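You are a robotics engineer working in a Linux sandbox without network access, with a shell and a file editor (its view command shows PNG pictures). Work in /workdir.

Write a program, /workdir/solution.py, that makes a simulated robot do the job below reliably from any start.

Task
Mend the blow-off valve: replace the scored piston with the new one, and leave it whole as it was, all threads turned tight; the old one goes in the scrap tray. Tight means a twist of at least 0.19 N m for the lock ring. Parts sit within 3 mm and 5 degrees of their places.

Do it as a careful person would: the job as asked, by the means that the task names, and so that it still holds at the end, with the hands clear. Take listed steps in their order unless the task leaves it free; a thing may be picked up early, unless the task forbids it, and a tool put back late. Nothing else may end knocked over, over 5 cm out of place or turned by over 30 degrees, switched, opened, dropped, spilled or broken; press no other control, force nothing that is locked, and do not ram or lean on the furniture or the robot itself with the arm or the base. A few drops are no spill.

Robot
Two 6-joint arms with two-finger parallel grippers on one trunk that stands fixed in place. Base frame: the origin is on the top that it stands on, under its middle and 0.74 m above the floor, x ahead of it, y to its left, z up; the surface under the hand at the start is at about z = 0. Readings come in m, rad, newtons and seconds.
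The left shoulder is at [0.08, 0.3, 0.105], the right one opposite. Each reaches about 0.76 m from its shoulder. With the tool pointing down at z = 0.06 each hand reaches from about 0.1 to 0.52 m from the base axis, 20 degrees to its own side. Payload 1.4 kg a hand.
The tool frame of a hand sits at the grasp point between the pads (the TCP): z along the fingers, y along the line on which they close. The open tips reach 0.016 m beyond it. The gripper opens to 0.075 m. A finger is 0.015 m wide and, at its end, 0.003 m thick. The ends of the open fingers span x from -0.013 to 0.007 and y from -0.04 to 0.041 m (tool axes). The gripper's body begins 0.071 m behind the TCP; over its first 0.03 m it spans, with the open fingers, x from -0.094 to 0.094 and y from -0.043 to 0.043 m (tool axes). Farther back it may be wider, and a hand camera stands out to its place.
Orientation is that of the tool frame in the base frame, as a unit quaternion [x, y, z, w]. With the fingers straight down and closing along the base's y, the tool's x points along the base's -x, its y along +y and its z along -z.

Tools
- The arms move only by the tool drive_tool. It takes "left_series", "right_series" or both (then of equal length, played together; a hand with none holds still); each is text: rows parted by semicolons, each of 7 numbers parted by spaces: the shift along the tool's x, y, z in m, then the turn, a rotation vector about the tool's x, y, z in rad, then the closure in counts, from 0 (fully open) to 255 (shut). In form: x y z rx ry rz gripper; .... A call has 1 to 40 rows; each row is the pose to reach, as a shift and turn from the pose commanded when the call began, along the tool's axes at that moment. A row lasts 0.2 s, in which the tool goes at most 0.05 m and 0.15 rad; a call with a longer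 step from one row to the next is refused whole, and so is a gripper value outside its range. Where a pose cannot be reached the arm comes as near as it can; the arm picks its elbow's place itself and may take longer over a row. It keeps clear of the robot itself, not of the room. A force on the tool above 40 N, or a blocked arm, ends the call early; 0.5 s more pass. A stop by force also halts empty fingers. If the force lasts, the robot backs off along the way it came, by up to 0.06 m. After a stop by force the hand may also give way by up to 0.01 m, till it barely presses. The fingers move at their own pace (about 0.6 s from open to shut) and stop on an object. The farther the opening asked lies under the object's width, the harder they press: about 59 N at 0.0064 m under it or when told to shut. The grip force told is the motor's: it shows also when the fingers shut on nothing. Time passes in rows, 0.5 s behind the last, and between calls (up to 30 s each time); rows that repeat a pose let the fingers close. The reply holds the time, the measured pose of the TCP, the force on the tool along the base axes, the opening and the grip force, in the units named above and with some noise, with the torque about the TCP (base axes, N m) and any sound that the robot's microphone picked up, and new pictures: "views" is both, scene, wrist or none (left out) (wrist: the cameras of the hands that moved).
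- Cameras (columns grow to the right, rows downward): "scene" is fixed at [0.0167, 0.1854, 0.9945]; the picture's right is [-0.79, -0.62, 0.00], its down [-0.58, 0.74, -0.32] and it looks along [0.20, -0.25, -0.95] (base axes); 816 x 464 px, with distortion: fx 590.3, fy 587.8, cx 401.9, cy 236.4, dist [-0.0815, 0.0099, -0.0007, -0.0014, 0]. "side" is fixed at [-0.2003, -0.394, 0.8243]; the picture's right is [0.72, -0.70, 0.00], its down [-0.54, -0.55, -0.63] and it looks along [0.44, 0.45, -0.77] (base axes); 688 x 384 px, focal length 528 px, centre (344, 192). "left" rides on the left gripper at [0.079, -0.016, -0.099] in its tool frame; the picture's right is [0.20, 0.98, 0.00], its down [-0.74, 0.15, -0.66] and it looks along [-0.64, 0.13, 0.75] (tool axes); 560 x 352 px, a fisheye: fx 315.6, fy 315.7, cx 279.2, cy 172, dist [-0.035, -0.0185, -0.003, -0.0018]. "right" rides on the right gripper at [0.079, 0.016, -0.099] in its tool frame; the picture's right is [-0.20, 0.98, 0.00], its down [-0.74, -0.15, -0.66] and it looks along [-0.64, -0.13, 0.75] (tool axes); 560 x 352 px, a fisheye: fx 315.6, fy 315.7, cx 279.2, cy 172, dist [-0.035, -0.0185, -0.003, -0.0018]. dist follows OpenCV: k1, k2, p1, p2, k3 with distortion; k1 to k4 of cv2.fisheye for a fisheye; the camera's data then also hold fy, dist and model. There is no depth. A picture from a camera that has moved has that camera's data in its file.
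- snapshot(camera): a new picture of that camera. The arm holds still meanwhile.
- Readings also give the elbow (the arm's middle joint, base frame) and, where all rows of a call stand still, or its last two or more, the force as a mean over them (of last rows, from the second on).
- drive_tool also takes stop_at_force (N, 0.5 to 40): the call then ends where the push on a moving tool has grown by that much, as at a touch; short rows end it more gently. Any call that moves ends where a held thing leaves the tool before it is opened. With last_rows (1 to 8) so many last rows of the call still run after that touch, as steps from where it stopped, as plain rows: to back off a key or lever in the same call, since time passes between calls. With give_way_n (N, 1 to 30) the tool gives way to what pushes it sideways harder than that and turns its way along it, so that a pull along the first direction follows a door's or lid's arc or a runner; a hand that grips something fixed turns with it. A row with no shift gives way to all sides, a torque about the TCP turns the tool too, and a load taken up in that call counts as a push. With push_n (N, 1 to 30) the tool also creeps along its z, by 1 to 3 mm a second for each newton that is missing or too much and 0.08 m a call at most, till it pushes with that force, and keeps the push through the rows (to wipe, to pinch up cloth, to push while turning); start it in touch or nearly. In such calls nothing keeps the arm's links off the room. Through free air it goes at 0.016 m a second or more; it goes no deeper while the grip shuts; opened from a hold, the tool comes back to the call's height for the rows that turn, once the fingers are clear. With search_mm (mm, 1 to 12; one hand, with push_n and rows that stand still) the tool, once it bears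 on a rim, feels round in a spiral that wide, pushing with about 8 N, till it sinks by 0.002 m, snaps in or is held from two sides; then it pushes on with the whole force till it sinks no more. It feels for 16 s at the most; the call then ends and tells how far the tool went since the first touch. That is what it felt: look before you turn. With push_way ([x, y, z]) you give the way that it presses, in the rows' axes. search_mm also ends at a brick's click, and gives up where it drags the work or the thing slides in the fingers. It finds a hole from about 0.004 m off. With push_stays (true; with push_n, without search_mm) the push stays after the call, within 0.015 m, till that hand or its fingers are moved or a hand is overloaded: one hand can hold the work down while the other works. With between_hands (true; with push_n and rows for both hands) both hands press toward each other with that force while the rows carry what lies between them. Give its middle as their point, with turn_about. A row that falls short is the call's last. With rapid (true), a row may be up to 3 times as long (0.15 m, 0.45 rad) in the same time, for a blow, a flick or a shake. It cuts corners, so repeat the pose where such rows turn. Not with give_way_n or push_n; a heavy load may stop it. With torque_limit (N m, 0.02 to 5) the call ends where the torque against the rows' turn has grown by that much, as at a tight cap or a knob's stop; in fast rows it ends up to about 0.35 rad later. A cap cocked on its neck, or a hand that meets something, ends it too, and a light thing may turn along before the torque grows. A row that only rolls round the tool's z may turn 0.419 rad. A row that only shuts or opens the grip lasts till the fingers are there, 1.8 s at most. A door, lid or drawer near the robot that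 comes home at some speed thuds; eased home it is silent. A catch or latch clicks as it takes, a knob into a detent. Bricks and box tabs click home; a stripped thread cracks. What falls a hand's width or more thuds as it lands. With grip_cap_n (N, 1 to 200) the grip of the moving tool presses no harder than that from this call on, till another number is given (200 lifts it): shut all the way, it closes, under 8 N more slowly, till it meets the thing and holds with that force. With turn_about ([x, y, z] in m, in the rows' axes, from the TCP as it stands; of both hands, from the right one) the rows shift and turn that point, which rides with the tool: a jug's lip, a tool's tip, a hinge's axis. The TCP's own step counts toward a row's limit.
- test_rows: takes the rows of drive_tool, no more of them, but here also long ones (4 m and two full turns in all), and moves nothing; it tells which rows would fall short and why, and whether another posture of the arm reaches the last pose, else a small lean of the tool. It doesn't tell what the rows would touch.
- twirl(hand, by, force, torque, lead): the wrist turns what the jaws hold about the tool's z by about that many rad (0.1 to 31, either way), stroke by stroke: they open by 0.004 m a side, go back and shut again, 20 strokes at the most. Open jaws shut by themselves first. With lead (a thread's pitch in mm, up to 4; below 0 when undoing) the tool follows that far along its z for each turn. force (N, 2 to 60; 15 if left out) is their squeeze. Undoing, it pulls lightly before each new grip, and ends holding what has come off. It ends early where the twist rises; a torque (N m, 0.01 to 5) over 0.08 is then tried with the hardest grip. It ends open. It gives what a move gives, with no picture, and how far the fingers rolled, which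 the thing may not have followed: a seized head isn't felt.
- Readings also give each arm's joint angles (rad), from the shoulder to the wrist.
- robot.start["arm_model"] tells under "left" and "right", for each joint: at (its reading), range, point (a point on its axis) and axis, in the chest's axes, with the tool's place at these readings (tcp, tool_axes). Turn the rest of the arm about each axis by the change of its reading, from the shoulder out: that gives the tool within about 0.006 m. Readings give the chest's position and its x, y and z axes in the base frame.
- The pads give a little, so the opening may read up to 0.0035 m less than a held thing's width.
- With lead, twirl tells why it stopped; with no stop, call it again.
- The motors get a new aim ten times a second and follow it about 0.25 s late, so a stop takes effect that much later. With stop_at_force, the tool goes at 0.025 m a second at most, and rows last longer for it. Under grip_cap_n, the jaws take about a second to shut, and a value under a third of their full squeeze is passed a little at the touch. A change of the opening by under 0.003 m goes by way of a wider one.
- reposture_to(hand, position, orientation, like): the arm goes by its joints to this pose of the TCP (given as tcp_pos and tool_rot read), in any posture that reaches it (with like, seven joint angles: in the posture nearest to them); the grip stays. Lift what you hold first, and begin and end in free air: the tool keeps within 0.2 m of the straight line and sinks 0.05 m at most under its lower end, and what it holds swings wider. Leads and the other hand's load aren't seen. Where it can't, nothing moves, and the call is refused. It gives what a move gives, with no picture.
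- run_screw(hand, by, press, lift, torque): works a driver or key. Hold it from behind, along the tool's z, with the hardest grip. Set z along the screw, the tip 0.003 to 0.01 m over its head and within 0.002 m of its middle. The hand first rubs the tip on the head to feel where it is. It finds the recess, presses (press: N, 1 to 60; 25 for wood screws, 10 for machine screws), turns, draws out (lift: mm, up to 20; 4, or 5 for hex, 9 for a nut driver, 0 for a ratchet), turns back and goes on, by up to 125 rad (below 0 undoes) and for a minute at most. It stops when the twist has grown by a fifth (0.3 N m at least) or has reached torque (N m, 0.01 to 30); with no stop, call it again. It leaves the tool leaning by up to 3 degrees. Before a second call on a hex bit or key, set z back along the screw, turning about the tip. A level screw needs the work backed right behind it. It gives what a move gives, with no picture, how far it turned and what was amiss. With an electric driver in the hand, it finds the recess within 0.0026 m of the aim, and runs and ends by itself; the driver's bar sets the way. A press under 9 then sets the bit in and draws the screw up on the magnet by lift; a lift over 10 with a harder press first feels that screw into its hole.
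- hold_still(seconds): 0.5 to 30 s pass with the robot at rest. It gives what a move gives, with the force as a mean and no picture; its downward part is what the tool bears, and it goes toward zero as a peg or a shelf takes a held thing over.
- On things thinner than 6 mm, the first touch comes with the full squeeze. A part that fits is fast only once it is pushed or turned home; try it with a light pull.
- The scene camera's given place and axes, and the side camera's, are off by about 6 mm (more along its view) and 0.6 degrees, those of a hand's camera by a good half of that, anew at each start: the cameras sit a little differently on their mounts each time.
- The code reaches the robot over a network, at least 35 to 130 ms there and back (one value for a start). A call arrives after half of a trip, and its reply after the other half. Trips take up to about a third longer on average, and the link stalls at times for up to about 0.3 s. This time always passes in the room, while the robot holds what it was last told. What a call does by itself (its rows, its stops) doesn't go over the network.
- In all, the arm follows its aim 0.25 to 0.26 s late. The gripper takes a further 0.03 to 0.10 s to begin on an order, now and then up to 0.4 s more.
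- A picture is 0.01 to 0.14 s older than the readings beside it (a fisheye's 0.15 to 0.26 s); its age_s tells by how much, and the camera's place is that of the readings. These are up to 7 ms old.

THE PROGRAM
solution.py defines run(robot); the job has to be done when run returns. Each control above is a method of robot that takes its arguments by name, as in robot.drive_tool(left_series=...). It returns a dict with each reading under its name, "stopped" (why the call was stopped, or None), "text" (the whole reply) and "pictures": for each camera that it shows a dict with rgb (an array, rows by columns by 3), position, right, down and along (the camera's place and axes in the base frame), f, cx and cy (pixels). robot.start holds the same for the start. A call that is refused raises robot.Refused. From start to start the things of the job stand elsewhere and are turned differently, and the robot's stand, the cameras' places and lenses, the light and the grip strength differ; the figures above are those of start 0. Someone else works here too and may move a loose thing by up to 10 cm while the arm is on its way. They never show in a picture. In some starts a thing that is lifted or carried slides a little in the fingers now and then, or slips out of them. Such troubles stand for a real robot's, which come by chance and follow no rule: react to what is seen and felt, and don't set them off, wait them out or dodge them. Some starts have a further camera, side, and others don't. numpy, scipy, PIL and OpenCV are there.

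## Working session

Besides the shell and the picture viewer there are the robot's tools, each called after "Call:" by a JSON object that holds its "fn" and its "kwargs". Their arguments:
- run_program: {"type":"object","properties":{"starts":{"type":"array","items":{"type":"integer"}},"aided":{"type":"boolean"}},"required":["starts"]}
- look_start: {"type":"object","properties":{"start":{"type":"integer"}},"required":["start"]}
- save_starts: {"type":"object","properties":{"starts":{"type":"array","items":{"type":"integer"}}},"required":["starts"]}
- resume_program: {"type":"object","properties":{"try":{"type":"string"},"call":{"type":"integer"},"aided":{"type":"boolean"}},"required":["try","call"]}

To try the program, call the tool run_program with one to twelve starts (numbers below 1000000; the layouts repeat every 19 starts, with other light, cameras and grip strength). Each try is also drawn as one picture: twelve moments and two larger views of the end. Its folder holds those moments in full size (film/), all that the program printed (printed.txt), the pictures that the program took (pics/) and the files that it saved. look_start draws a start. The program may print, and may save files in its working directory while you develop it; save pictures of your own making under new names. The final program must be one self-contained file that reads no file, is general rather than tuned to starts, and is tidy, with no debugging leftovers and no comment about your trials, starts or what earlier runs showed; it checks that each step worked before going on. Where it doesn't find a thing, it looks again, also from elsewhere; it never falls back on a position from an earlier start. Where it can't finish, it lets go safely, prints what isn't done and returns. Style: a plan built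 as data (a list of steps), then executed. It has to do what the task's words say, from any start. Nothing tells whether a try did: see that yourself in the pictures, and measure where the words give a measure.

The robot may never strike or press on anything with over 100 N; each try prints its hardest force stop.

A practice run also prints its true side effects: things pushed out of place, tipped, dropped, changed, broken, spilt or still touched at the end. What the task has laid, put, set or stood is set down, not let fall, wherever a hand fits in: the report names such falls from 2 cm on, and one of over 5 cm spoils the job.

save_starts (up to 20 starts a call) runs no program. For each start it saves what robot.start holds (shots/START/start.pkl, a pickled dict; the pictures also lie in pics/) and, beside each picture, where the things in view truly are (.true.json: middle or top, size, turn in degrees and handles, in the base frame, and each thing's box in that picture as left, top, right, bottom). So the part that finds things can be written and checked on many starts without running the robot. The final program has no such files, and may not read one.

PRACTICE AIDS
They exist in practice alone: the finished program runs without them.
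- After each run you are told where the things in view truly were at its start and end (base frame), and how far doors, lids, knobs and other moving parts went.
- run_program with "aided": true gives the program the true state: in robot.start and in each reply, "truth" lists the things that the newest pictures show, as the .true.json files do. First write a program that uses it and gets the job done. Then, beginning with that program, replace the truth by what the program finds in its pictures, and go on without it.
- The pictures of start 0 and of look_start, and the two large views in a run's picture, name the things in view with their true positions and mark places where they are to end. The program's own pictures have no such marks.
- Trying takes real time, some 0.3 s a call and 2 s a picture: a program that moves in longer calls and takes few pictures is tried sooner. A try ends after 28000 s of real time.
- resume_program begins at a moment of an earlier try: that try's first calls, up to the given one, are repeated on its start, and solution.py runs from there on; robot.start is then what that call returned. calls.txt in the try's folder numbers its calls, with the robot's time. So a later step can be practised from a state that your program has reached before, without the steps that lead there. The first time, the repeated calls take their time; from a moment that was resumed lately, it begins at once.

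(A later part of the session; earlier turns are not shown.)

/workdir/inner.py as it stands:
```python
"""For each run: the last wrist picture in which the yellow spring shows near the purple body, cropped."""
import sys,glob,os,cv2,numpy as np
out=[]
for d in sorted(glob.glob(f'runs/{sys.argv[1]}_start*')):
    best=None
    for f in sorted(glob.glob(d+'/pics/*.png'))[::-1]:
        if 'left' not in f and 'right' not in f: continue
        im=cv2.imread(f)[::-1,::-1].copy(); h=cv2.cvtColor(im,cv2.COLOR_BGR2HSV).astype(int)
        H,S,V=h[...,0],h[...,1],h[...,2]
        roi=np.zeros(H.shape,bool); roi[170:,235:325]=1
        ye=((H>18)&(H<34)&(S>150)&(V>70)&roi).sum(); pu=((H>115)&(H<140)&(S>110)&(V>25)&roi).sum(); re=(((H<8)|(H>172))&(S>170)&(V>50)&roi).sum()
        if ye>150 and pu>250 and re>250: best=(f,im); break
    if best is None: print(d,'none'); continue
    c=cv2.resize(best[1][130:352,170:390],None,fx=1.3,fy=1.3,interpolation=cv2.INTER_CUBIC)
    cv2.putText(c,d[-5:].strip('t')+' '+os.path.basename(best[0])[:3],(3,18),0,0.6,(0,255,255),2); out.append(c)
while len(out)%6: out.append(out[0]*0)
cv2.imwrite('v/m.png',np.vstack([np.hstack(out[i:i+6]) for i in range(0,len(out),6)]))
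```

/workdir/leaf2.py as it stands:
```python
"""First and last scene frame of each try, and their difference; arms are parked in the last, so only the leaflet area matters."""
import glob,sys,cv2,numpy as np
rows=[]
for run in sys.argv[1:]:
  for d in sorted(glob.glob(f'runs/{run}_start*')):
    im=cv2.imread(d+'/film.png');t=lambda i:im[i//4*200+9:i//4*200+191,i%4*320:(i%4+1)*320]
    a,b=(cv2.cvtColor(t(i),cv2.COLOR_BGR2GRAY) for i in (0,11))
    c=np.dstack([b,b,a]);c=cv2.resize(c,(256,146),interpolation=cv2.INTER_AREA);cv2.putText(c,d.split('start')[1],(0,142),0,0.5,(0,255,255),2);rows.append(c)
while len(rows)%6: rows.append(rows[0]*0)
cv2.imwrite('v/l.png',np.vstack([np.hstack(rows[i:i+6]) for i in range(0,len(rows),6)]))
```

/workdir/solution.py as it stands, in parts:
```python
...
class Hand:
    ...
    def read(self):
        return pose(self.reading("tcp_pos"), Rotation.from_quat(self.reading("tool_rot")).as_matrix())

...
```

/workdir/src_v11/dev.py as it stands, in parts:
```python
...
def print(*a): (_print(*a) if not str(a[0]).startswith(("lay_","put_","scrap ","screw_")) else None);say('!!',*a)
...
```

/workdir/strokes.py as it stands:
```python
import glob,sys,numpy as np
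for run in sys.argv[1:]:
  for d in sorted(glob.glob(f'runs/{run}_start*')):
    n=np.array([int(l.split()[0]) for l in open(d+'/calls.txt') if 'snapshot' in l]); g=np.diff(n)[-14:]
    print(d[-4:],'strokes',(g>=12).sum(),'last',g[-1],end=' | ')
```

View /workdir/v/m.png

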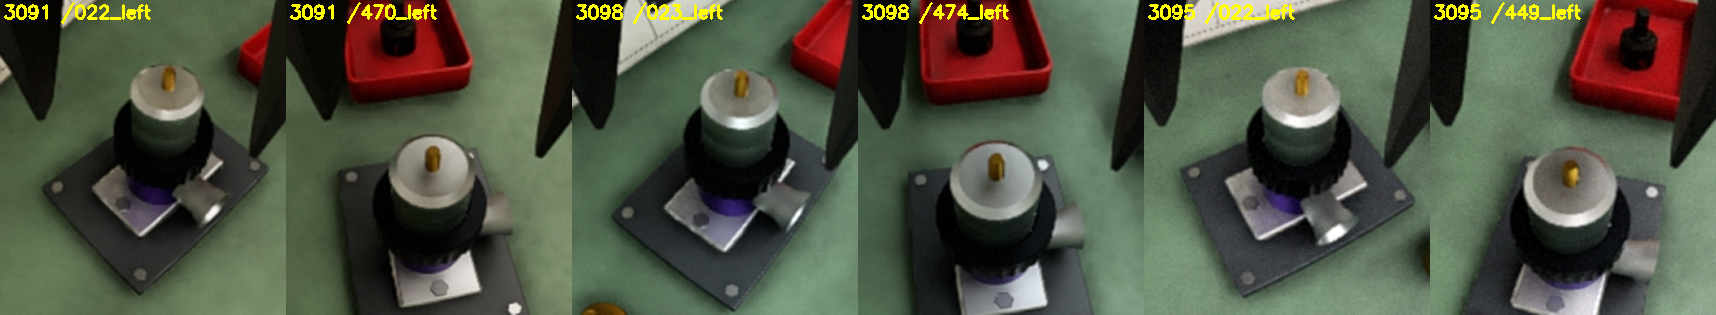

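Call:
{"fn": "run_program", "kwargs": {"starts": [3103,3104,3105,3106,3107,3108,3109,3110,3111,3112,3113,3114]}}

```text
start 3103: the program ran to its end; ended at 653 s after 409 calls; force stops 0; side effects: none; picture: runs/058_start3103/film.png
truly, at the start (base frame, m): new piston middle [0.149, 0.136, 0.027], turned -44.0 degrees; valve dome middle [0.215, 0.03, 0.088], turned -90.0 degrees; lock ring middle [0.215, 0.03, 0.062], turned -90.0 degrees; scrap top [0.2, -0.16, 0.004], turned -90.0 degrees; scrap tray middle [0.2, -0.16, 0.015], turned -90.0 degrees; leaflet middle [0.494, 0.047, 0.133], turned -91.0 degrees; aerosol can middle [0.63, -0.53, 0.098], turned -76.0 degrees; sealed tub middle [0.63, 0.58, 0.025], turned -104.0 degrees
truly, at the end (base frame, m): new piston middle [0.215, 0.03, 0.057], turned -43.0 degrees; valve dome middle [0.215, 0.03, 0.088], turned -90.0 degrees; lock ring middle [0.215, 0.03, 0.062], turned -138.0 degrees; scored piston middle [0.208, -0.156, 0.031], turned 0.0 degrees; scrap top [0.2, -0.16, 0.004], turned -90.0 degrees; scrap tray middle [0.2, -0.16, 0.015], turned -90.0 degrees
The lock ring is home, at a twist of 0.84 N m as read.
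The valve is whole again with the new piston; the scored one is in the scrap tray.

start 3104: the program ran to its end; ended at 680 s after 427 calls; force stops 0; side effects: none; picture: runs/058_start3104/film.png
truly, at the start (base frame, m): new piston middle [0.408, 0.214, 0.027], turned -144.0 degrees; valve dome middle [0.315, 0.13, 0.088], turned -90.0 degrees; lock ring middle [0.315, 0.13, 0.062], turned -90.0 degrees; scrap top [0.3, -0.06, 0.004], turned -90.0 degrees; leaflet middle [0.585, 0.181, 0.133], turned -94.0 degrees; scrap tray middle [0.3, -0.06, 0.015], turned -90.0 degrees; aerosol can middle [0.73, -0.43, 0.098], turned -76.0 degrees
truly, at the end (base frame, m): new piston middle [0.315, 0.13, 0.057], turned -164.0 degrees; valve dome middle [0.315, 0.131, 0.088], turned -90.0 degrees; lock ring middle [0.315, 0.13, 0.062], turned -132.0 degrees; scored piston middle [0.302, -0.057, 0.031], turned -43.0 degrees; scrap top [0.3, -0.06, 0.004], turned -90.0 degrees
The lock ring is home, at a twist of 0.70 N m as read.
The valve is whole again with the new piston; the scored one is in the scrap tray.

start 3105: the program ran to its end; ended at 666 s after 413 calls; force stops 0; side effects: none; picture: runs/058_start3105/film.png
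truly, at the start (base frame, m): new piston middle [0.363, 0.029, 0.027], turned -30.0 degrees; valve dome middle [0.265, 0.08, 0.088], turned -90.0 degrees; lock ring middle [0.265, 0.08, 0.062], turned -90.0 degrees; scrap top [0.25, -0.11, 0.004], turned -90.0 degrees; leaflet middle [0.532, 0.154, 0.133], turned -83.0 degrees; scrap tray middle [0.25, -0.11, 0.015], turned -90.0 degrees; aerosol can middle [0.68, -0.48, 0.098], turned -76.0 degrees; sealed tub middle [0.68, 0.63, 0.025], turned -104.0 degrees
truly, at the end (base frame, m): new piston middle [0.265, 0.08, 0.057], turned -36.0 degrees; valve dome middle [0.265, 0.081, 0.088], turned -90.0 degrees; lock ring middle [0.265, 0.08, 0.062], turned -137.0 degrees; scored piston middle [0.251, -0.108, 0.031], turned -177.0 degrees; scrap top [0.25, -0.11, 0.004], turned -90.0 degrees
The lock ring is home, at a twist of 0.58 N m as read.
The valve is whole again with the new piston; the scored one is in the scrap tray.

start 3106: the program ran to its end; ended at 753 s after 458 calls; force stops 0; side effects: none; picture: runs/058_start3106/film.png
truly, at the start (base frame, m): new piston middle [0.328, 0.117, 0.027], turned -143.0 degrees; valve dome middle [0.315, -0.07, 0.088], turned -90.0 degrees; lock ring middle [0.315, -0.07, 0.062], turned -90.0 degrees; scrap top [0.3, -0.26, 0.004], turned -90.0 degrees; scrap tray middle [0.3, -0.26, 0.015], turned -90.0 degrees; leaflet middle [0.541, -0.071, 0.133], turned -86.0 degrees; sealed tub middle [0.73, 0.48, 0.025], turned -104.0 degrees
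truly, at the end (base frame, m): new piston middle [0.315, -0.07, 0.057], turned 97.0 degrees; piston spring middle [0.315, -0.07, 0.072], turned -91.0 degrees; valve dome middle [0.315, -0.07, 0.088], turned -90.0 degrees; lock ring middle [0.315, -0.07, 0.062], turned -150.0 degrees; scored piston middle [0.301, -0.259, 0.031], turned -123.0 degrees; scrap top [0.3, -0.26, 0.004], turned -90.0 degrees; scrap tray middle [0.3, -0.26, 0.015], turned -90.0 degrees
screw_on (lock ring): the lock ring slid in the fingers
The lock ring is home, at a twist of 0.56 N m as read.
The valve is whole again with the new piston; the scored one is in the scrap tray.

start 3107: the program ran to its end; ended at 762 s after 506 calls; force stops 0; side effects: none; picture: runs/058_start3107/film.png
truly, at the start (base frame, m): new piston middle [0.14, 0.243, 0.027], turned 153.0 degrees; valve dome middle [0.315, 0.08, 0.088], turned -90.0 degrees; lock ring middle [0.315, 0.08, 0.062], turned -90.0 degrees; scrap top [0.3, -0.11, 0.004], turned -90.0 degrees; scrap tray middle [0.3, -0.11, 0.015], turned -90.0 degrees; leaflet middle [0.544, 0.092, 0.133], turned -95.0 degrees; aerosol can middle [0.73, -0.48, 0.098], turned -76.0 degrees
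truly, at the end (base frame, m): valve dome middle [0.315, 0.08, 0.088], turned -91.0 degrees; lock ring middle [0.315, 0.08, 0.062], turned -117.0 degrees; scored piston middle [0.301, -0.107, 0.031], turned -23.0 degrees; scrap top [0.3, -0.11, 0.004], turned -90.0 degrees
The lock ring is home, at a twist of 0.83 N m as read.
The valve is whole again with the new piston; the scored one is in the scrap tray.

start 3108: the program ran to its end; ended at 674 s after 423 calls; force stops 0; side effects: none; picture: runs/058_start3108/film.png
truly, at the start (base frame, m): new piston middle [0.12, 0.151, 0.027], turned -87.0 degrees; valve dome middle [0.315, 0.08, 0.088], turned -90.0 degrees; lock ring middle [0.315, 0.08, 0.062], turned -90.0 degrees; scrap top [0.3, -0.11, 0.004], turned -90.0 degrees; leaflet middle [0.556, 0.156, 0.133], turned -94.0 degrees; scrap tray middle [0.3, -0.11, 0.015], turned -90.0 degrees; aerosol can middle [0.73, -0.48, 0.098], turned -76.0 degrees
truly, at the end (base frame, m): new piston middle [0.315, 0.08, 0.057], turned -77.0 degrees; valve dome middle [0.315, 0.081, 0.088], turned -89.0 degrees; lock ring middle [0.315, 0.08, 0.062], turned -135.0 degrees; scored piston middle [0.304, -0.105, 0.031], turned -9.0 degrees; scrap top [0.3, -0.11, 0.004], turned -90.0 degrees
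scrap (scored piston): stopped in row 11 (left hand): the held thing left the tool; the commanded pose is now the measured one
The lock ring is home, at a twist of 0.70 N m as read.
The valve is whole again with the new piston; the scored one is in the scrap tray.

start 3109: the program ran to its end; ended at 751 s after 449 calls; force stops 0; side effects: none; picture: runs/058_start3109/film.png
truly, at the start (base frame, m): new piston middle [0.401, 0.213, 0.027], turned 136.0 degrees; valve dome middle [0.315, 0.03, 0.088], turned -90.0 degrees; lock ring middle [0.315, 0.03, 0.062], turned -90.0 degrees; scrap top [0.3, -0.16, 0.004], turned -90.0 degrees; scrap tray middle [0.3, -0.16, 0.015], turned -90.0 degrees; leaflet middle [0.573, 0.096, 0.133], turned -85.0 degrees; aerosol can middle [0.73, -0.53, 0.098], turned -76.0 degrees; sealed tub middle [0.73, 0.58, 0.025], turned -104.0 degrees
truly, at the end (base frame, m): new piston middle [0.315, 0.03, 0.057], turned 103.0 degrees; valve dome middle [0.315, 0.031, 0.088], turned -90.0 degrees; lock ring middle [0.315, 0.03, 0.062], turned -139.0 degrees; scored piston middle [0.3, -0.157, 0.031], turned -43.0 degrees; scrap top [0.3, -0.16, 0.004], turned -90.0 degrees; scrap tray middle [0.3, -0.16, 0.015], turned -90.0 degrees
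The lock ring is home, at a twist of 0.91 N m as read.
The valve is whole again with the new piston; the scored one is in the scrap tray.

start 3110: the program ran to its end; ended at 676 s after 416 calls; force stops 0; side effects: none; picture: runs/058_start3110/film.png
truly, at the start (base frame, m): new piston middle [0.102, -0.018, 0.027], turned -1.0 degrees; valve dome middle [0.215, 0.08, 0.088], turned -90.0 degrees; lock ring middle [0.215, 0.08, 0.062], turned -90.0 degrees; scrap top [0.2, -0.11, 0.004], turned -90.0 degrees; leaflet middle [0.469, 0.131, 0.133], turned -76.0 degrees; scrap tray middle [0.2, -0.11, 0.015], turned -90.0 degrees; aerosol can middle [0.63, -0.48, 0.098], turned -76.0 degrees
truly, at the end (base frame, m): new piston middle [0.215, 0.08, 0.057], turned 9.0 degrees; valve dome middle [0.215, 0.08, 0.088], turned -142.0 degrees; lock ring middle [0.215, 0.08, 0.062], turned -131.0 degrees; scored piston middle [0.2, -0.109, 0.031], turned -54.0 degrees; scrap top [0.2, -0.11, 0.004], turned -90.0 degrees
The lock ring is home, at a twist of 0.82 N m as read.
The valve is whole again with the new piston; the scored one is in the scrap tray.

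start 3111: the program ran to its end; ended at 773 s after 465 calls; force stops 0; side effects: none; picture: runs/058_start3111/film.png
truly, at the start (base frame, m): new piston middle [0.182, 0.112, 0.027], turned -13.0 degrees; valve dome middle [0.265, -0.02, 0.088], turned -90.0 degrees; lock ring middle [0.265, -0.02, 0.062], turned -90.0 degrees; scrap top [0.25, -0.21, 0.004], turned -90.0 degrees; leaflet middle [0.498, -0.154, 0.133], turned -80.0 degrees; scrap tray middle [0.25, -0.21, 0.015], turned -90.0 degrees; sealed tub middle [0.68, 0.53, 0.025], turned -104.0 degrees; aerosol can middle [0.68, -0.58, 0.098], turned -76.0 degrees
truly, at the end (base frame, m): new piston middle [0.265, -0.02, 0.057], turned 5.0 degrees; piston spring middle [0.266, -0.021, 0.072], turned -108.0 degrees; valve dome middle [0.265, -0.02, 0.088], turned -17.0 degrees; lock ring middle [0.265, -0.02, 0.062], turned -134.0 degrees; scored piston middle [0.252, -0.207, 0.031], turned -118.0 degrees; scrap top [0.25, -0.21, 0.004], turned -90.0 degrees; scrap tray middle [0.25, -0.21, 0.015], turned -90.0 degrees
put_on (new piston): stopped in row 7 (right hand): the held thing left the tool; the commanded pose is now the measured one
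The lock ring is home, at a twist of 0.82 N m as read.
The valve is whole again with the new piston; the scored one is in the scrap tray.

start 3112: the program ran to its end; ended at 658 s after 428 calls; force stops 0; side effects: none; picture: runs/058_start3112/film.png
truly, at the start (base frame, m): new piston middle [0.158, 0.195, 0.027], turned 27.0 degrees; valve dome middle [0.215, 0.08, 0.088], turned -90.0 degrees; lock ring middle [0.215, 0.08, 0.062], turned -90.0 degrees; scrap top [0.2, -0.11, 0.004], turned -90.0 degrees; leaflet middle [0.477, 0.054, 0.133], turned -106.0 degrees; scrap tray middle [0.2, -0.11, 0.015], turned -90.0 degrees; aerosol can middle [0.63, -0.48, 0.098], turned -76.0 degrees; sealed tub middle [0.63, 0.63, 0.025], turned -104.0 degrees
truly, at the end (base frame, m): new piston middle [0.215, 0.08, 0.057], turned -16.0 degrees; valve dome middle [0.215, 0.08, 0.088], turned -91.0 degrees; lock ring middle [0.215, 0.08, 0.062], turned -131.0 degrees; scored piston middle [0.204, -0.105, 0.031], turned -54.0 degrees; scrap top [0.2, -0.11, 0.004], turned -90.0 degrees; scrap tray middle [0.2, -0.11, 0.015], turned -90.0 degrees
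The lock ring is home, at a twist of 0.81 N m as read.
The valve is whole again with the new piston; the scored one is in the scrap tray.

start 3113: the program ran to its end; ended at 791 s after 466 calls; force stops 0; side effects: none; picture: runs/058_start3113/film.png
truly, at the start (base frame, m): new piston middle [0.333, 0.179, 0.027], turned -119.0 degrees; valve dome middle [0.315, -0.07, 0.088], turned -90.0 degrees; lock ring middle [0.315, -0.07, 0.062], turned -90.0 degrees; scrap top [0.3, -0.26, 0.004], turned -90.0 degrees; scrap tray middle [0.3, -0.26, 0.015], turned -90.0 degrees; leaflet middle [0.56, -0.151, 0.133], turned -101.0 degrees; sealed tub middle [0.73, 0.48, 0.025], turned -104.0 degrees
truly, at the end (base frame, m): new piston middle [0.315, -0.071, 0.057], turned -47.0 degrees; spring seat middle [0.315, -0.071, 0.093], turned -72.0 degrees; valve dome middle [0.315, -0.07, 0.088], turned -90.0 degrees; lock ring middle [0.315, -0.07, 0.062], turned -133.0 degrees; scored piston middle [0.304, -0.257, 0.031], turned -123.0 degrees; scrap top [0.3, -0.26, 0.004], turned -90.0 degrees; scrap tray middle [0.3, -0.26, 0.015], turned -90.0 degrees
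The lock ring is home, at a twist of 0.82 N m as read.
The valve is whole again with the new piston; the scored one is in the scrap tray.

start 3114: the program ran to its end; ended at 731 s after 450 calls; force stops 0; side effects: none; picture: runs/058_start3114/film.png
truly, at the start (base frame, m): new piston middle [0.22, 0.021, 0.027], turned -80.0 degrees; valve dome middle [0.315, 0.08, 0.088], turned -90.0 degrees; lock ring middle [0.315, 0.08, 0.062], turned -90.0 degrees; scrap top [0.3, -0.11, 0.004], turned -90.0 degrees; scrap tray middle [0.3, -0.11, 0.015], turned -90.0 degrees; leaflet middle [0.58, 0.058, 0.133], turned -93.0 degrees; aerosol can middle [0.73, -0.48, 0.098], turned -76.0 degrees
truly, at the end (base frame, m): new piston middle [0.315, 0.08, 0.057], turned -60.0 degrees; valve dome middle [0.314, 0.08, 0.088], turned -90.0 degrees; lock ring middle [0.315, 0.08, 0.062], turned -132.0 degrees; scored piston middle [0.301, -0.109, 0.031], turned 148.0 degrees; scrap top [0.3, -0.11, 0.004], turned -90.0 degrees
The lock ring is home, at a twist of 0.82 N m as read.
The valve is whole again with the new piston; the scored one is in the scrap tray.
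```

```bash
cd /workdir && cmp solution.py final_v6.py && echo same && python3 strokes.py 058; python3 inner.py 058; python3 leaf2.py 058; ls
```

```text
same
3103 strokes 7 last 16 | 3104 strokes 7 last 15 | 3105 strokes 7 last 15 | 3106 strokes 7 last 15 | 3107 strokes 7 last 15 | 3108 strokes 7 last 13 | 3109 strokes 7 last 16 | 3110 strokes 7 last 15 | 3111 strokes 7 last 15 | 3112 strokes 7 last 15 | 3113 strokes 7 last 14 | 3114 strokes 7 last 16 | D.pkl
a1.py
a2.py
a3.py
a4.py
a5.py
a6.py
a7.py
a8.py
a9.py
bundle.py
chk.py
cov.py
cov0.pkl
cov0.txt
cov1.pkl
cov1.txt
e1.py
e2.py
e3.py
e4.py
e5.py
e6.py
e7.py
e8.py
errm.py
ev.py
exp.py
exp10.py
exp11.py
exp12.py
exp13.py
exp14.py
exp15.py
exp16.py
exp17.py
exp18.py
exp19.py
exp20.py
exp21.py
exp22.py
exp23.py
fin.sh
final_v1.py
final_v2.py
final_v3.py
final_v4.py
final_v5.py
final_v6.py
finger.pkl
finger2.pkl
fingerfit.py
fingerfit2.py
geo.py
inner.py
jl.py
kin.py
leaf.py
leaf2.py
lg.py
lib0.py
mc.py
mk.sh
mont.py
mv.py
ov.py
pics
pr1.py
pr2.py
q1.py
q10.pkl
q10.py
q11.py
q12.py
q12_0.txt
q12_1.txt
q13.py
q14.py
q15.py
q16.pkl
q16.py
q17.py
q18.py
q19.py
q2.py
q20.py
q21.py
q22.pkl
q22.py
q23.py
q24.pkl
q24.py
q25.pkl
q25.py
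q26.py
q27.py
q28.py
q29.pkl
q29.py
q3.pkl
q3.py
q30.py
q31.py
q32.py
q32_0.txt
q32_1.txt
q33.py
q33_0.txt
q33_1.txt
q34.py
q35.py
q36.py
q36_0.pkl
q36_0.txt
q36_1.pkl
q37.py
q37_0.pkl
q37_1.pkl
q38.py
q39.py
q39_0.txt
q4.py
q40.py
q41.py
q42.py
q43.py
q44.py
q5.py
q6.py
q7.py
q8.py
q9.py
ra.py
runs
shots
sm.py
sm2.py
solution.py
src
src_v1
src_v10
src_v11
src_v2
src_v3
src_v4
src_v5
src_v6
src_v7
src_v8
src_v9
start0
strokes.py
sub.py
t1.py
t2.py
t3.py
t4.py
t5.py
t6.py
t7.py
t8.py
t9.py
t_scene.py
tl.py
tl2.py
und.py
v
valvefit.py
vb.py
vis.py
```

View /workdir/v/m.png

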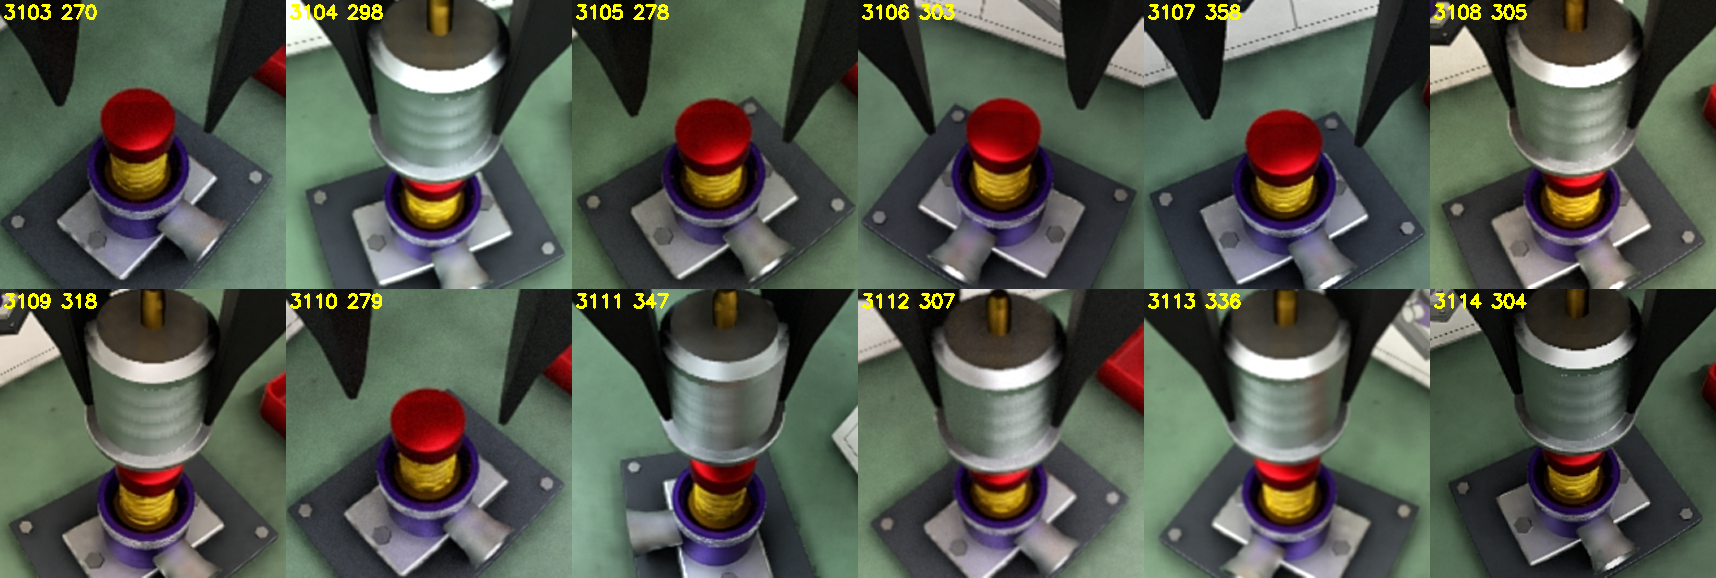

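View /workdir/v/l.png

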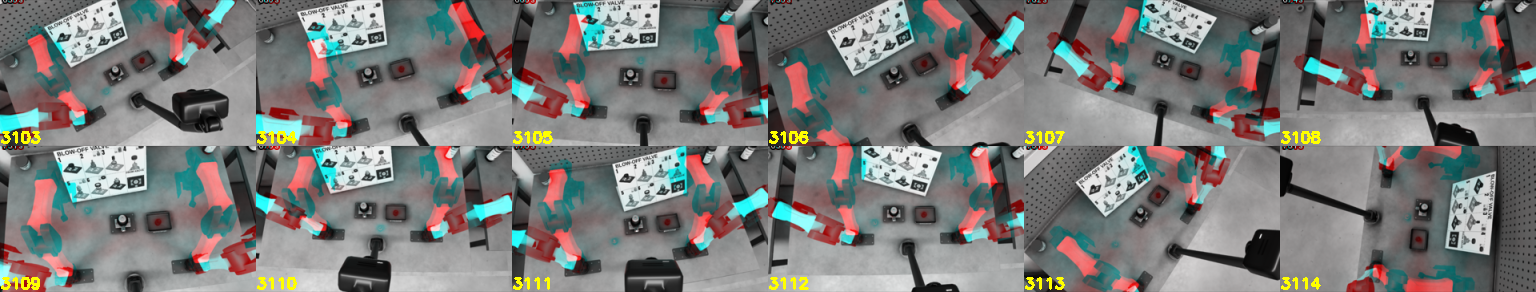

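```bash
cd /workdir && cat inner.py; ls runs | tail -30; ls runs/*058*3107* | head -30
```

```text
"""For each run: the last wrist picture in which the yellow spring shows near the purple body, cropped."""
import sys,glob,os,cv2,numpy as np
out=[]
for d in sorted(glob.glob(f'runs/{sys.argv[1]}_start*')):
    best=None
    for f in sorted(glob.glob(d+'/pics/*.png'))[::-1]:
        if 'left' not in f and 'right' not in f: continue
        im=cv2.imread(f)[::-1,::-1].copy(); h=cv2.cvtColor(im,cv2.COLOR_BGR2HSV).astype(int)
        H,S,V=h[...,0],h[...,1],h[...,2]
        roi=np.zeros(H.shape,bool); roi[170:,235:325]=1
        ye=((H>18)&(H<34)&(S>150)&(V>70)&roi).sum(); pu=((H>115)&(H<140)&(S>110)&(V>25)&roi).sum(); re=(((H<8)|(H>172))&(S>170)&(V>50)&roi).sum()
        if ye>150 and pu>250 and re>250: best=(f,im); break
    if best is None: print(d,'none'); continue
    c=cv2.resize(best[1][130:352,170:390],None,fx=1.3,fy=1.3,interpolation=cv2.INTER_CUBIC)
    cv2.putText(c,d[-5:].strip('t')+' '+os.path.basename(best[0])[:3],(3,18),0,0.6,(0,255,255),2); out.append(c)
while len(out)%6: out.append(out[0]*0)
cv2.imwrite('v/m.png',np.vstack([np.hstack(out[i:i+6]) for i in range(0,len(out),6)]))
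054_start1
054_start3080
055_start1
055_start3080
056_start1
056_start3080
057_start3091
057_start3092
057_start3093
057_start3094
057_start3095
057_start3096
057_start3097
057_start3098
057_start3099
057_start3100
057_start3101
057_start3102
058_start3103
058_start3104
058_start3105
058_start3106
058_start3107
058_start3108
058_start3109
058_start3110
058_start3111
058_start3112
058_start3113
058_start3114
calls.txt
film
film.png
pics
printed.txt
solution.py
```

```bash
cd /workdir && cat runs/058_start3107/printed.txt; ls runs/058_start3107/pics | grep png | tr '\n' ' '; ls runs/058_start3107/film
```

```text
The lock ring is home, at a twist of 0.83 N m as read.
The valve is whole again with the new piston; the scored one is in the scrap tray.
000_left.png 000_right.png 000_scene.png 000_side.png 007_scene.png 008_scene.png 009_scene.png 010_scene.png 014_left.png 015_left.png 017_left.png 020_left.png 022_left.png 026_left.png 028_left.png 039_left.png 049_left.png 059_left.png 069_left.png 079_left.png 089_left.png 094_left.png 096_left.png 099_left.png 105_left.png 109_left.png 111_left.png 113_left.png 115_left.png 118_left.png 126_left.png 129_left.png 132_left.png 134_left.png 136_left.png 138_left.png 146_left.png 150_left.png 152_left.png 154_left.png 156_left.png 158_left.png 165_left.png 168_left.png 171_left.png 173_left.png 175_left.png 177_left.png 185_left.png 241_right.png 242_right.png 245_right.png 247_right.png 249_right.png 252_right.png 256_right.png 261_right.png 263_right.png 265_right.png 268_right.png 275_right.png 281_left.png 284_left.png 286_left.png 288_left.png 292_left.png 294_left.png 296_left.png 301_left.png 305_left.png 309_left.png 312_left.png 314_left.png 316_left.png 319_left.png 321_left.png 324_left.png 328_left.png 331_left.png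 335_left.png 338_left.png 341_left.png 343_left.png 345_left.png 349_left.png 351_left.png 354_left.png 358_left.png 361_left.png 364_left.png 367_left.png 369_left.png 372_left.png 374_left.png 377_left.png 380_left.png 382_left.png 385_left.png 390_left.png 393_left.png 396_left.png 398_left.png 400_left.png 403_left.png 408_left.png 411_left.png 414_left.png 416_left.png 418_left.png 420_left.png 425_left.png 429_left.png 433_left.png 435_left.png 437_left.png 452_left.png 468_left.png 484_left.png 499_left.png 501_left.png 517_left.png 532_left.png 534_left.png 550_left.png 00_0s.png
01_13s.png
02_46s.png
03_78s.png
04_131s.png
05_171s.png
06_242s.png
07_305s.png
08_429s.png
09_532s.png
10_697s.png
11_762s.png
```

View /workdir/runs/058_start3107/film.png

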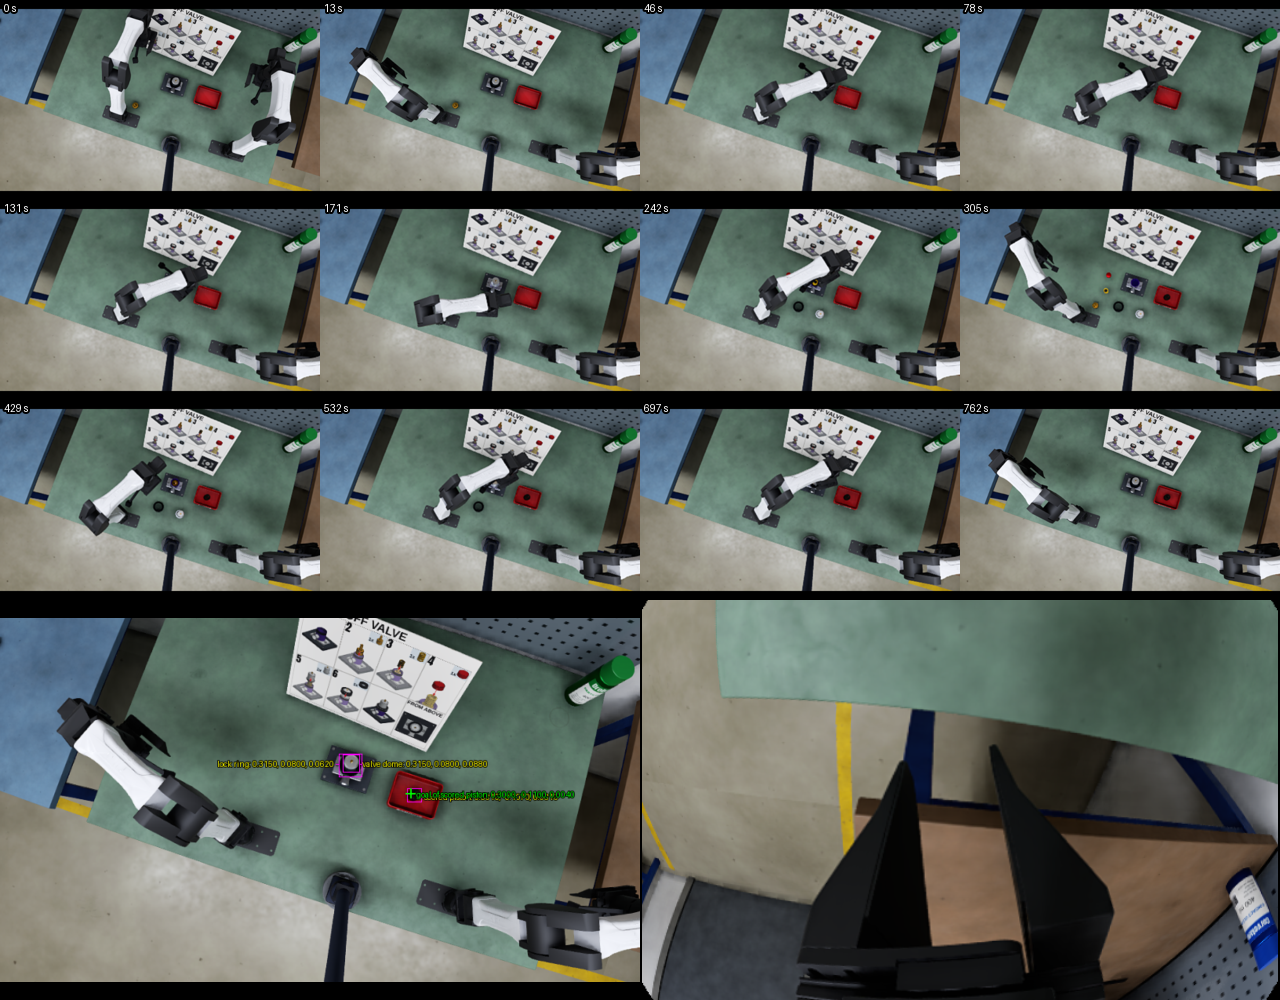

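```bash
cd /workdir && python3 - <<'E'
import cv2,numpy as np
d='runs/058_start3107/pics/'
o=[]
for n in ['284','288','292','296','301','305','309','324','328','331','335','358']:
    im=cv2.imread(d+n+'_left.png')[::-1,::-1].copy()
    c=cv2.resize(im[100:352,150:410],None,fx=1.1,fy=1.1)
    cv2.putText(c,n,(3,18),0,0.6,(0,255,255),2); o.append(c)
cv2.imwrite('v/m3107.png',np.vstack([np.hstack(o[:6]),np.hstack(o[6:])]))
E
for d in runs/058_start*; do echo "== $d"; cat $d/printed.txt; done
```

```text
== runs/058_start3103
The lock ring is home, at a twist of 0.84 N m as read.
The valve is whole again with the new piston; the scored one is in the scrap tray.
== runs/058_start3104
The lock ring is home, at a twist of 0.70 N m as read.
The valve is whole again with the new piston; the scored one is in the scrap tray.
== runs/058_start3105
The lock ring is home, at a twist of 0.58 N m as read.
The valve is whole again with the new piston; the scored one is in the scrap tray.
== runs/058_start3106
screw_on (lock ring): the lock ring slid in the fingers
The lock ring is home, at a twist of 0.56 N m as read.
The valve is whole again with the new piston; the scored one is in the scrap tray.
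== runs/058_start3107
The lock ring is home, at a twist of 0.83 N m as read.
The valve is whole again with the new piston; the scored one is in the scrap tray.
== runs/058_start3108
scrap (scored piston): stopped in row 11 (left hand): the held thing left the tool; the commanded pose is now the measured one
The lock ring is home, at a twist of 0.70 N m as read.
The valve is whole again with the new piston; the scored one is in the scrap tray.
== runs/058_start3109
The lock ring is home, at a twist of 0.91 N m as read.
The valve is whole again with the new piston; the scored one is in the scrap tray.
== runs/058_start3110
The lock ring is home, at a twist of 0.82 N m as read.
The valve is whole again with the new piston; the scored one is in the scrap tray.
== runs/058_start3111
put_on (new piston): stopped in row 7 (right hand): the held thing left the tool; the commanded pose is now the measured one
The lock ring is home, at a twist of 0.82 N m as read.
The valve is whole again with the new piston; the scored one is in the scrap tray.
== runs/058_start3112
The lock ring is home, at a twist of 0.81 N m as read.
The valve is whole again with the new piston; the scored one is in the scrap tray.
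== runs/058_start3113
The lock ring is home, at a twist of 0.82 N m as read.
The valve is whole again with the new piston; the scored one is in the scrap tray.
== runs/058_start3114
The lock ring is home, at a twist of 0.82 N m as read.
The valve is whole again with the new piston; the scored one is in the scrap tray.
```

View /workdir/v/m3107.png

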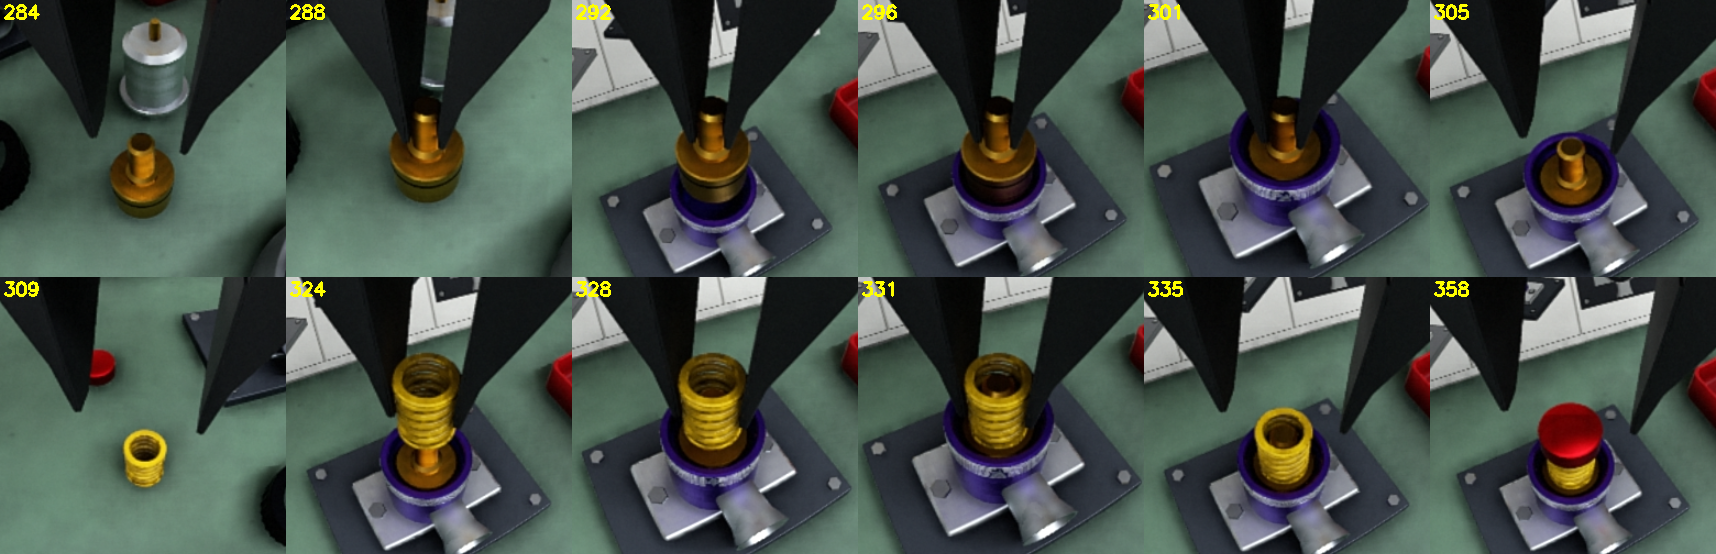

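```bash
cd /workdir && cmp solution.py final_v6.py && cmp solution.py runs/058_start3114/solution.py && echo "same as last run"; wc -l solution.py; python3 -m pyflakes solution.py 2>&1 | head; python3 -c "import ast;ast.parse(open('solution.py').read());print('parses')"; echo '--imports'; grep -nE '^(import|from) ' solution.py; echo '--file io / aids'; grep -nE "open\(|pickle|imwrite|imread|np\.load|np\.save|truth|\.json|os\.|DEBUG|TODO|XXX" solution.py; echo '--trial words'; grep -niE "trial|earlier run|start [0-9]|practice|tuned|seed|\b3[01][0-9]{2}\b" solution.py; echo '--prints'; grep -n "print(" solution.py; sed -n 1,30p solution.py; tail -90 solution.py
```

```text
same as last run
1797 solution.py
python3.13: No module named pyflakes
parses
--imports
7:import copy
8:from collections import namedtuple
9:from functools import cached_property
10:from itertools import islice, product
12:import cv2
13:import numpy as np
14:from scipy.sparse import coo_matrix
15:from scipy.sparse.csgraph import dijkstra
16:from scipy.spatial import KDTree
17:from scipy.spatial.transform import Rotation
--file io / aids
--trial words
--prints
1696:        print(f"The lock ring is home, at a twist of {twist:.2f} N m as read.")
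1780:            print(f"{action} ({part.name}): {mishap}")
1790:            print(f"Giving up: {trouble}. Not done:", ", ".join(f"{action} ({part.name})" for action, part in PLAN[index:]))
1795:                    print(f"While letting go: {trouble}")
1797:    print("The valve is whole again with the new piston; the scored one is in the scrap tray.")
"""Mends the blow-off valve: takes it apart, scraps the scored piston, builds it up round the new one
and turns the lock ring tight. PLAN, at the end of the file, lists the steps.

Things are found by fitting the edges of their shapes to the pictures. The valve stands fast, so every
picture of it from a hand's camera also tells where that hand truly is.
"""
import copy
from collections import namedtuple
from functools import cached_property
from itertools import islice, product

import cv2
import numpy as np
from scipy.sparse import coo_matrix
from scipy.sparse.csgraph import dijkstra
from scipy.spatial import KDTree
from scipy.spatial.transform import Rotation

MM = 0.001
DEG = np.pi / 180
UP = np.array([0.0, 0.0, 1.0])
UPRIGHT = np.diag([-1.0, 1.0, -1.0])
inv = np.linalg.inv
norm = np.linalg.norm


class Trouble(Exception):
    """A step did not work and cannot be made to."""


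            self.set_down(self.free_spot([hand]))
            return True
        if hand is not None and hand.closure == 255:
            self.held = None
            hand.jaws(max(hand.width + 0.015, 0.035))
        return False

    def check_valve(self, part):
        """Tells whether a part was on the valve. Unless it sits in its place, it is stood on the table."""
        bench = self.bench
        bench.stack = [other for other in bench.stack if other is not part]
        bench.loose.pop(part, None)
        home, centre, others = bench.on_valve(part), bench.axis + bench.top * UP, [(BODY, bench.valve), *bench.bodies()]
        bench.loose[part] = pose(centre)        # for all that is known, it stands this high
        self.use(self.main)
        yaw = self.stance_at_valve(self.hand, part).yaw
        self.travel(downward(bench.axis - 0.015 * heading(yaw) + self.headroom * UP, yaw), ["valve"])
        surely_home = self.lift_of(part, self.look(), least=0.68) is not None
        T = home if surely_home else find_lodged(self.circle(), part, home, centre, others)
        del bench.loose[part]
        if T is not None and bench.sits(part, T):
            bench.stack.append(part)
        elif T is not None:
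            bench.strayed.setdefault(part, [])
            self.take_lodged(part, T)
            self.free_hand()
        return T is not None

    def recover(self, part):
        """Gets the part standing or finds it. If it fell, it may have knocked the tray, the seat or the spring."""
        bench = self.bench
        if self.main is not None and not self.free_hand() and part not in self.missing:
            self.missing.append(part)
        while self.missing:
            part = self.missing[0]
            fell = part not in bench.loose or aloft(bench.loose[part]) or len(bench.strayed.get(part, [])) > 1
            if not (fell and self.check_valve(part)):
                self.locate(part)
                tray = find_tray(next(self.views()))
                bench.tray = bench.tray if tray is None else tray
            knocked = [other for other in bench.stack[-1:] if fell and other in (SEAT, SPRING) and other is not part]
            self.missing = self.missing[1:] + knocked


PLAN = [
    ("survey", NEW_PISTON),
    ("lay_aside", RING),
    ("lay_aside", DOME),
    ("lay_aside", SEAT),
    ("lay_aside", SPRING),
    ("scrap", OLD_PISTON),
    ("put_on", NEW_PISTON),
    ("put_on", SPRING),
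    ("put_on", SEAT),
    ("put_on", DOME),
    ("screw_on", RING),
    ("withdraw", RING),
]
ATTEMPTS = 8


def carry_out(job, action, part):
    """Does a step. After a mishap it first puts back on the valve what has been knocked off."""
    for attempt in range(ATTEMPTS):
        try:
            if attempt:
                job.recover(part)
                for step in PLAN[:PLAN.index((action, part))]:
                    if step[0] == "put_on" and step[1] not in job.bench.stack:
                        carry_out(job, *step)
            return getattr(job, action)(part)
        except Mishap as mishap:
            print(f"{action} ({part.name}): {mishap}")
    raise Trouble(f"{ATTEMPTS} attempts failed")


def run(robot):
    job = Job(robot)
    for index, step in enumerate(PLAN):
        try:
            carry_out(job, *step)
        except Exception as trouble:
            print(f"Giving up: {trouble}. Not done:", ", ".join(f"{action} ({part.name})" for action, part in PLAN[index:]))
            for tidy in job.free_hand, job.free_hand, job.park:
                try:
                    tidy()
                except Exception as trouble:
                    print(f"While letting go: {trouble}")
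            return
    print("The valve is whole again with the new piston; the scored one is in the scrap tray.")
```

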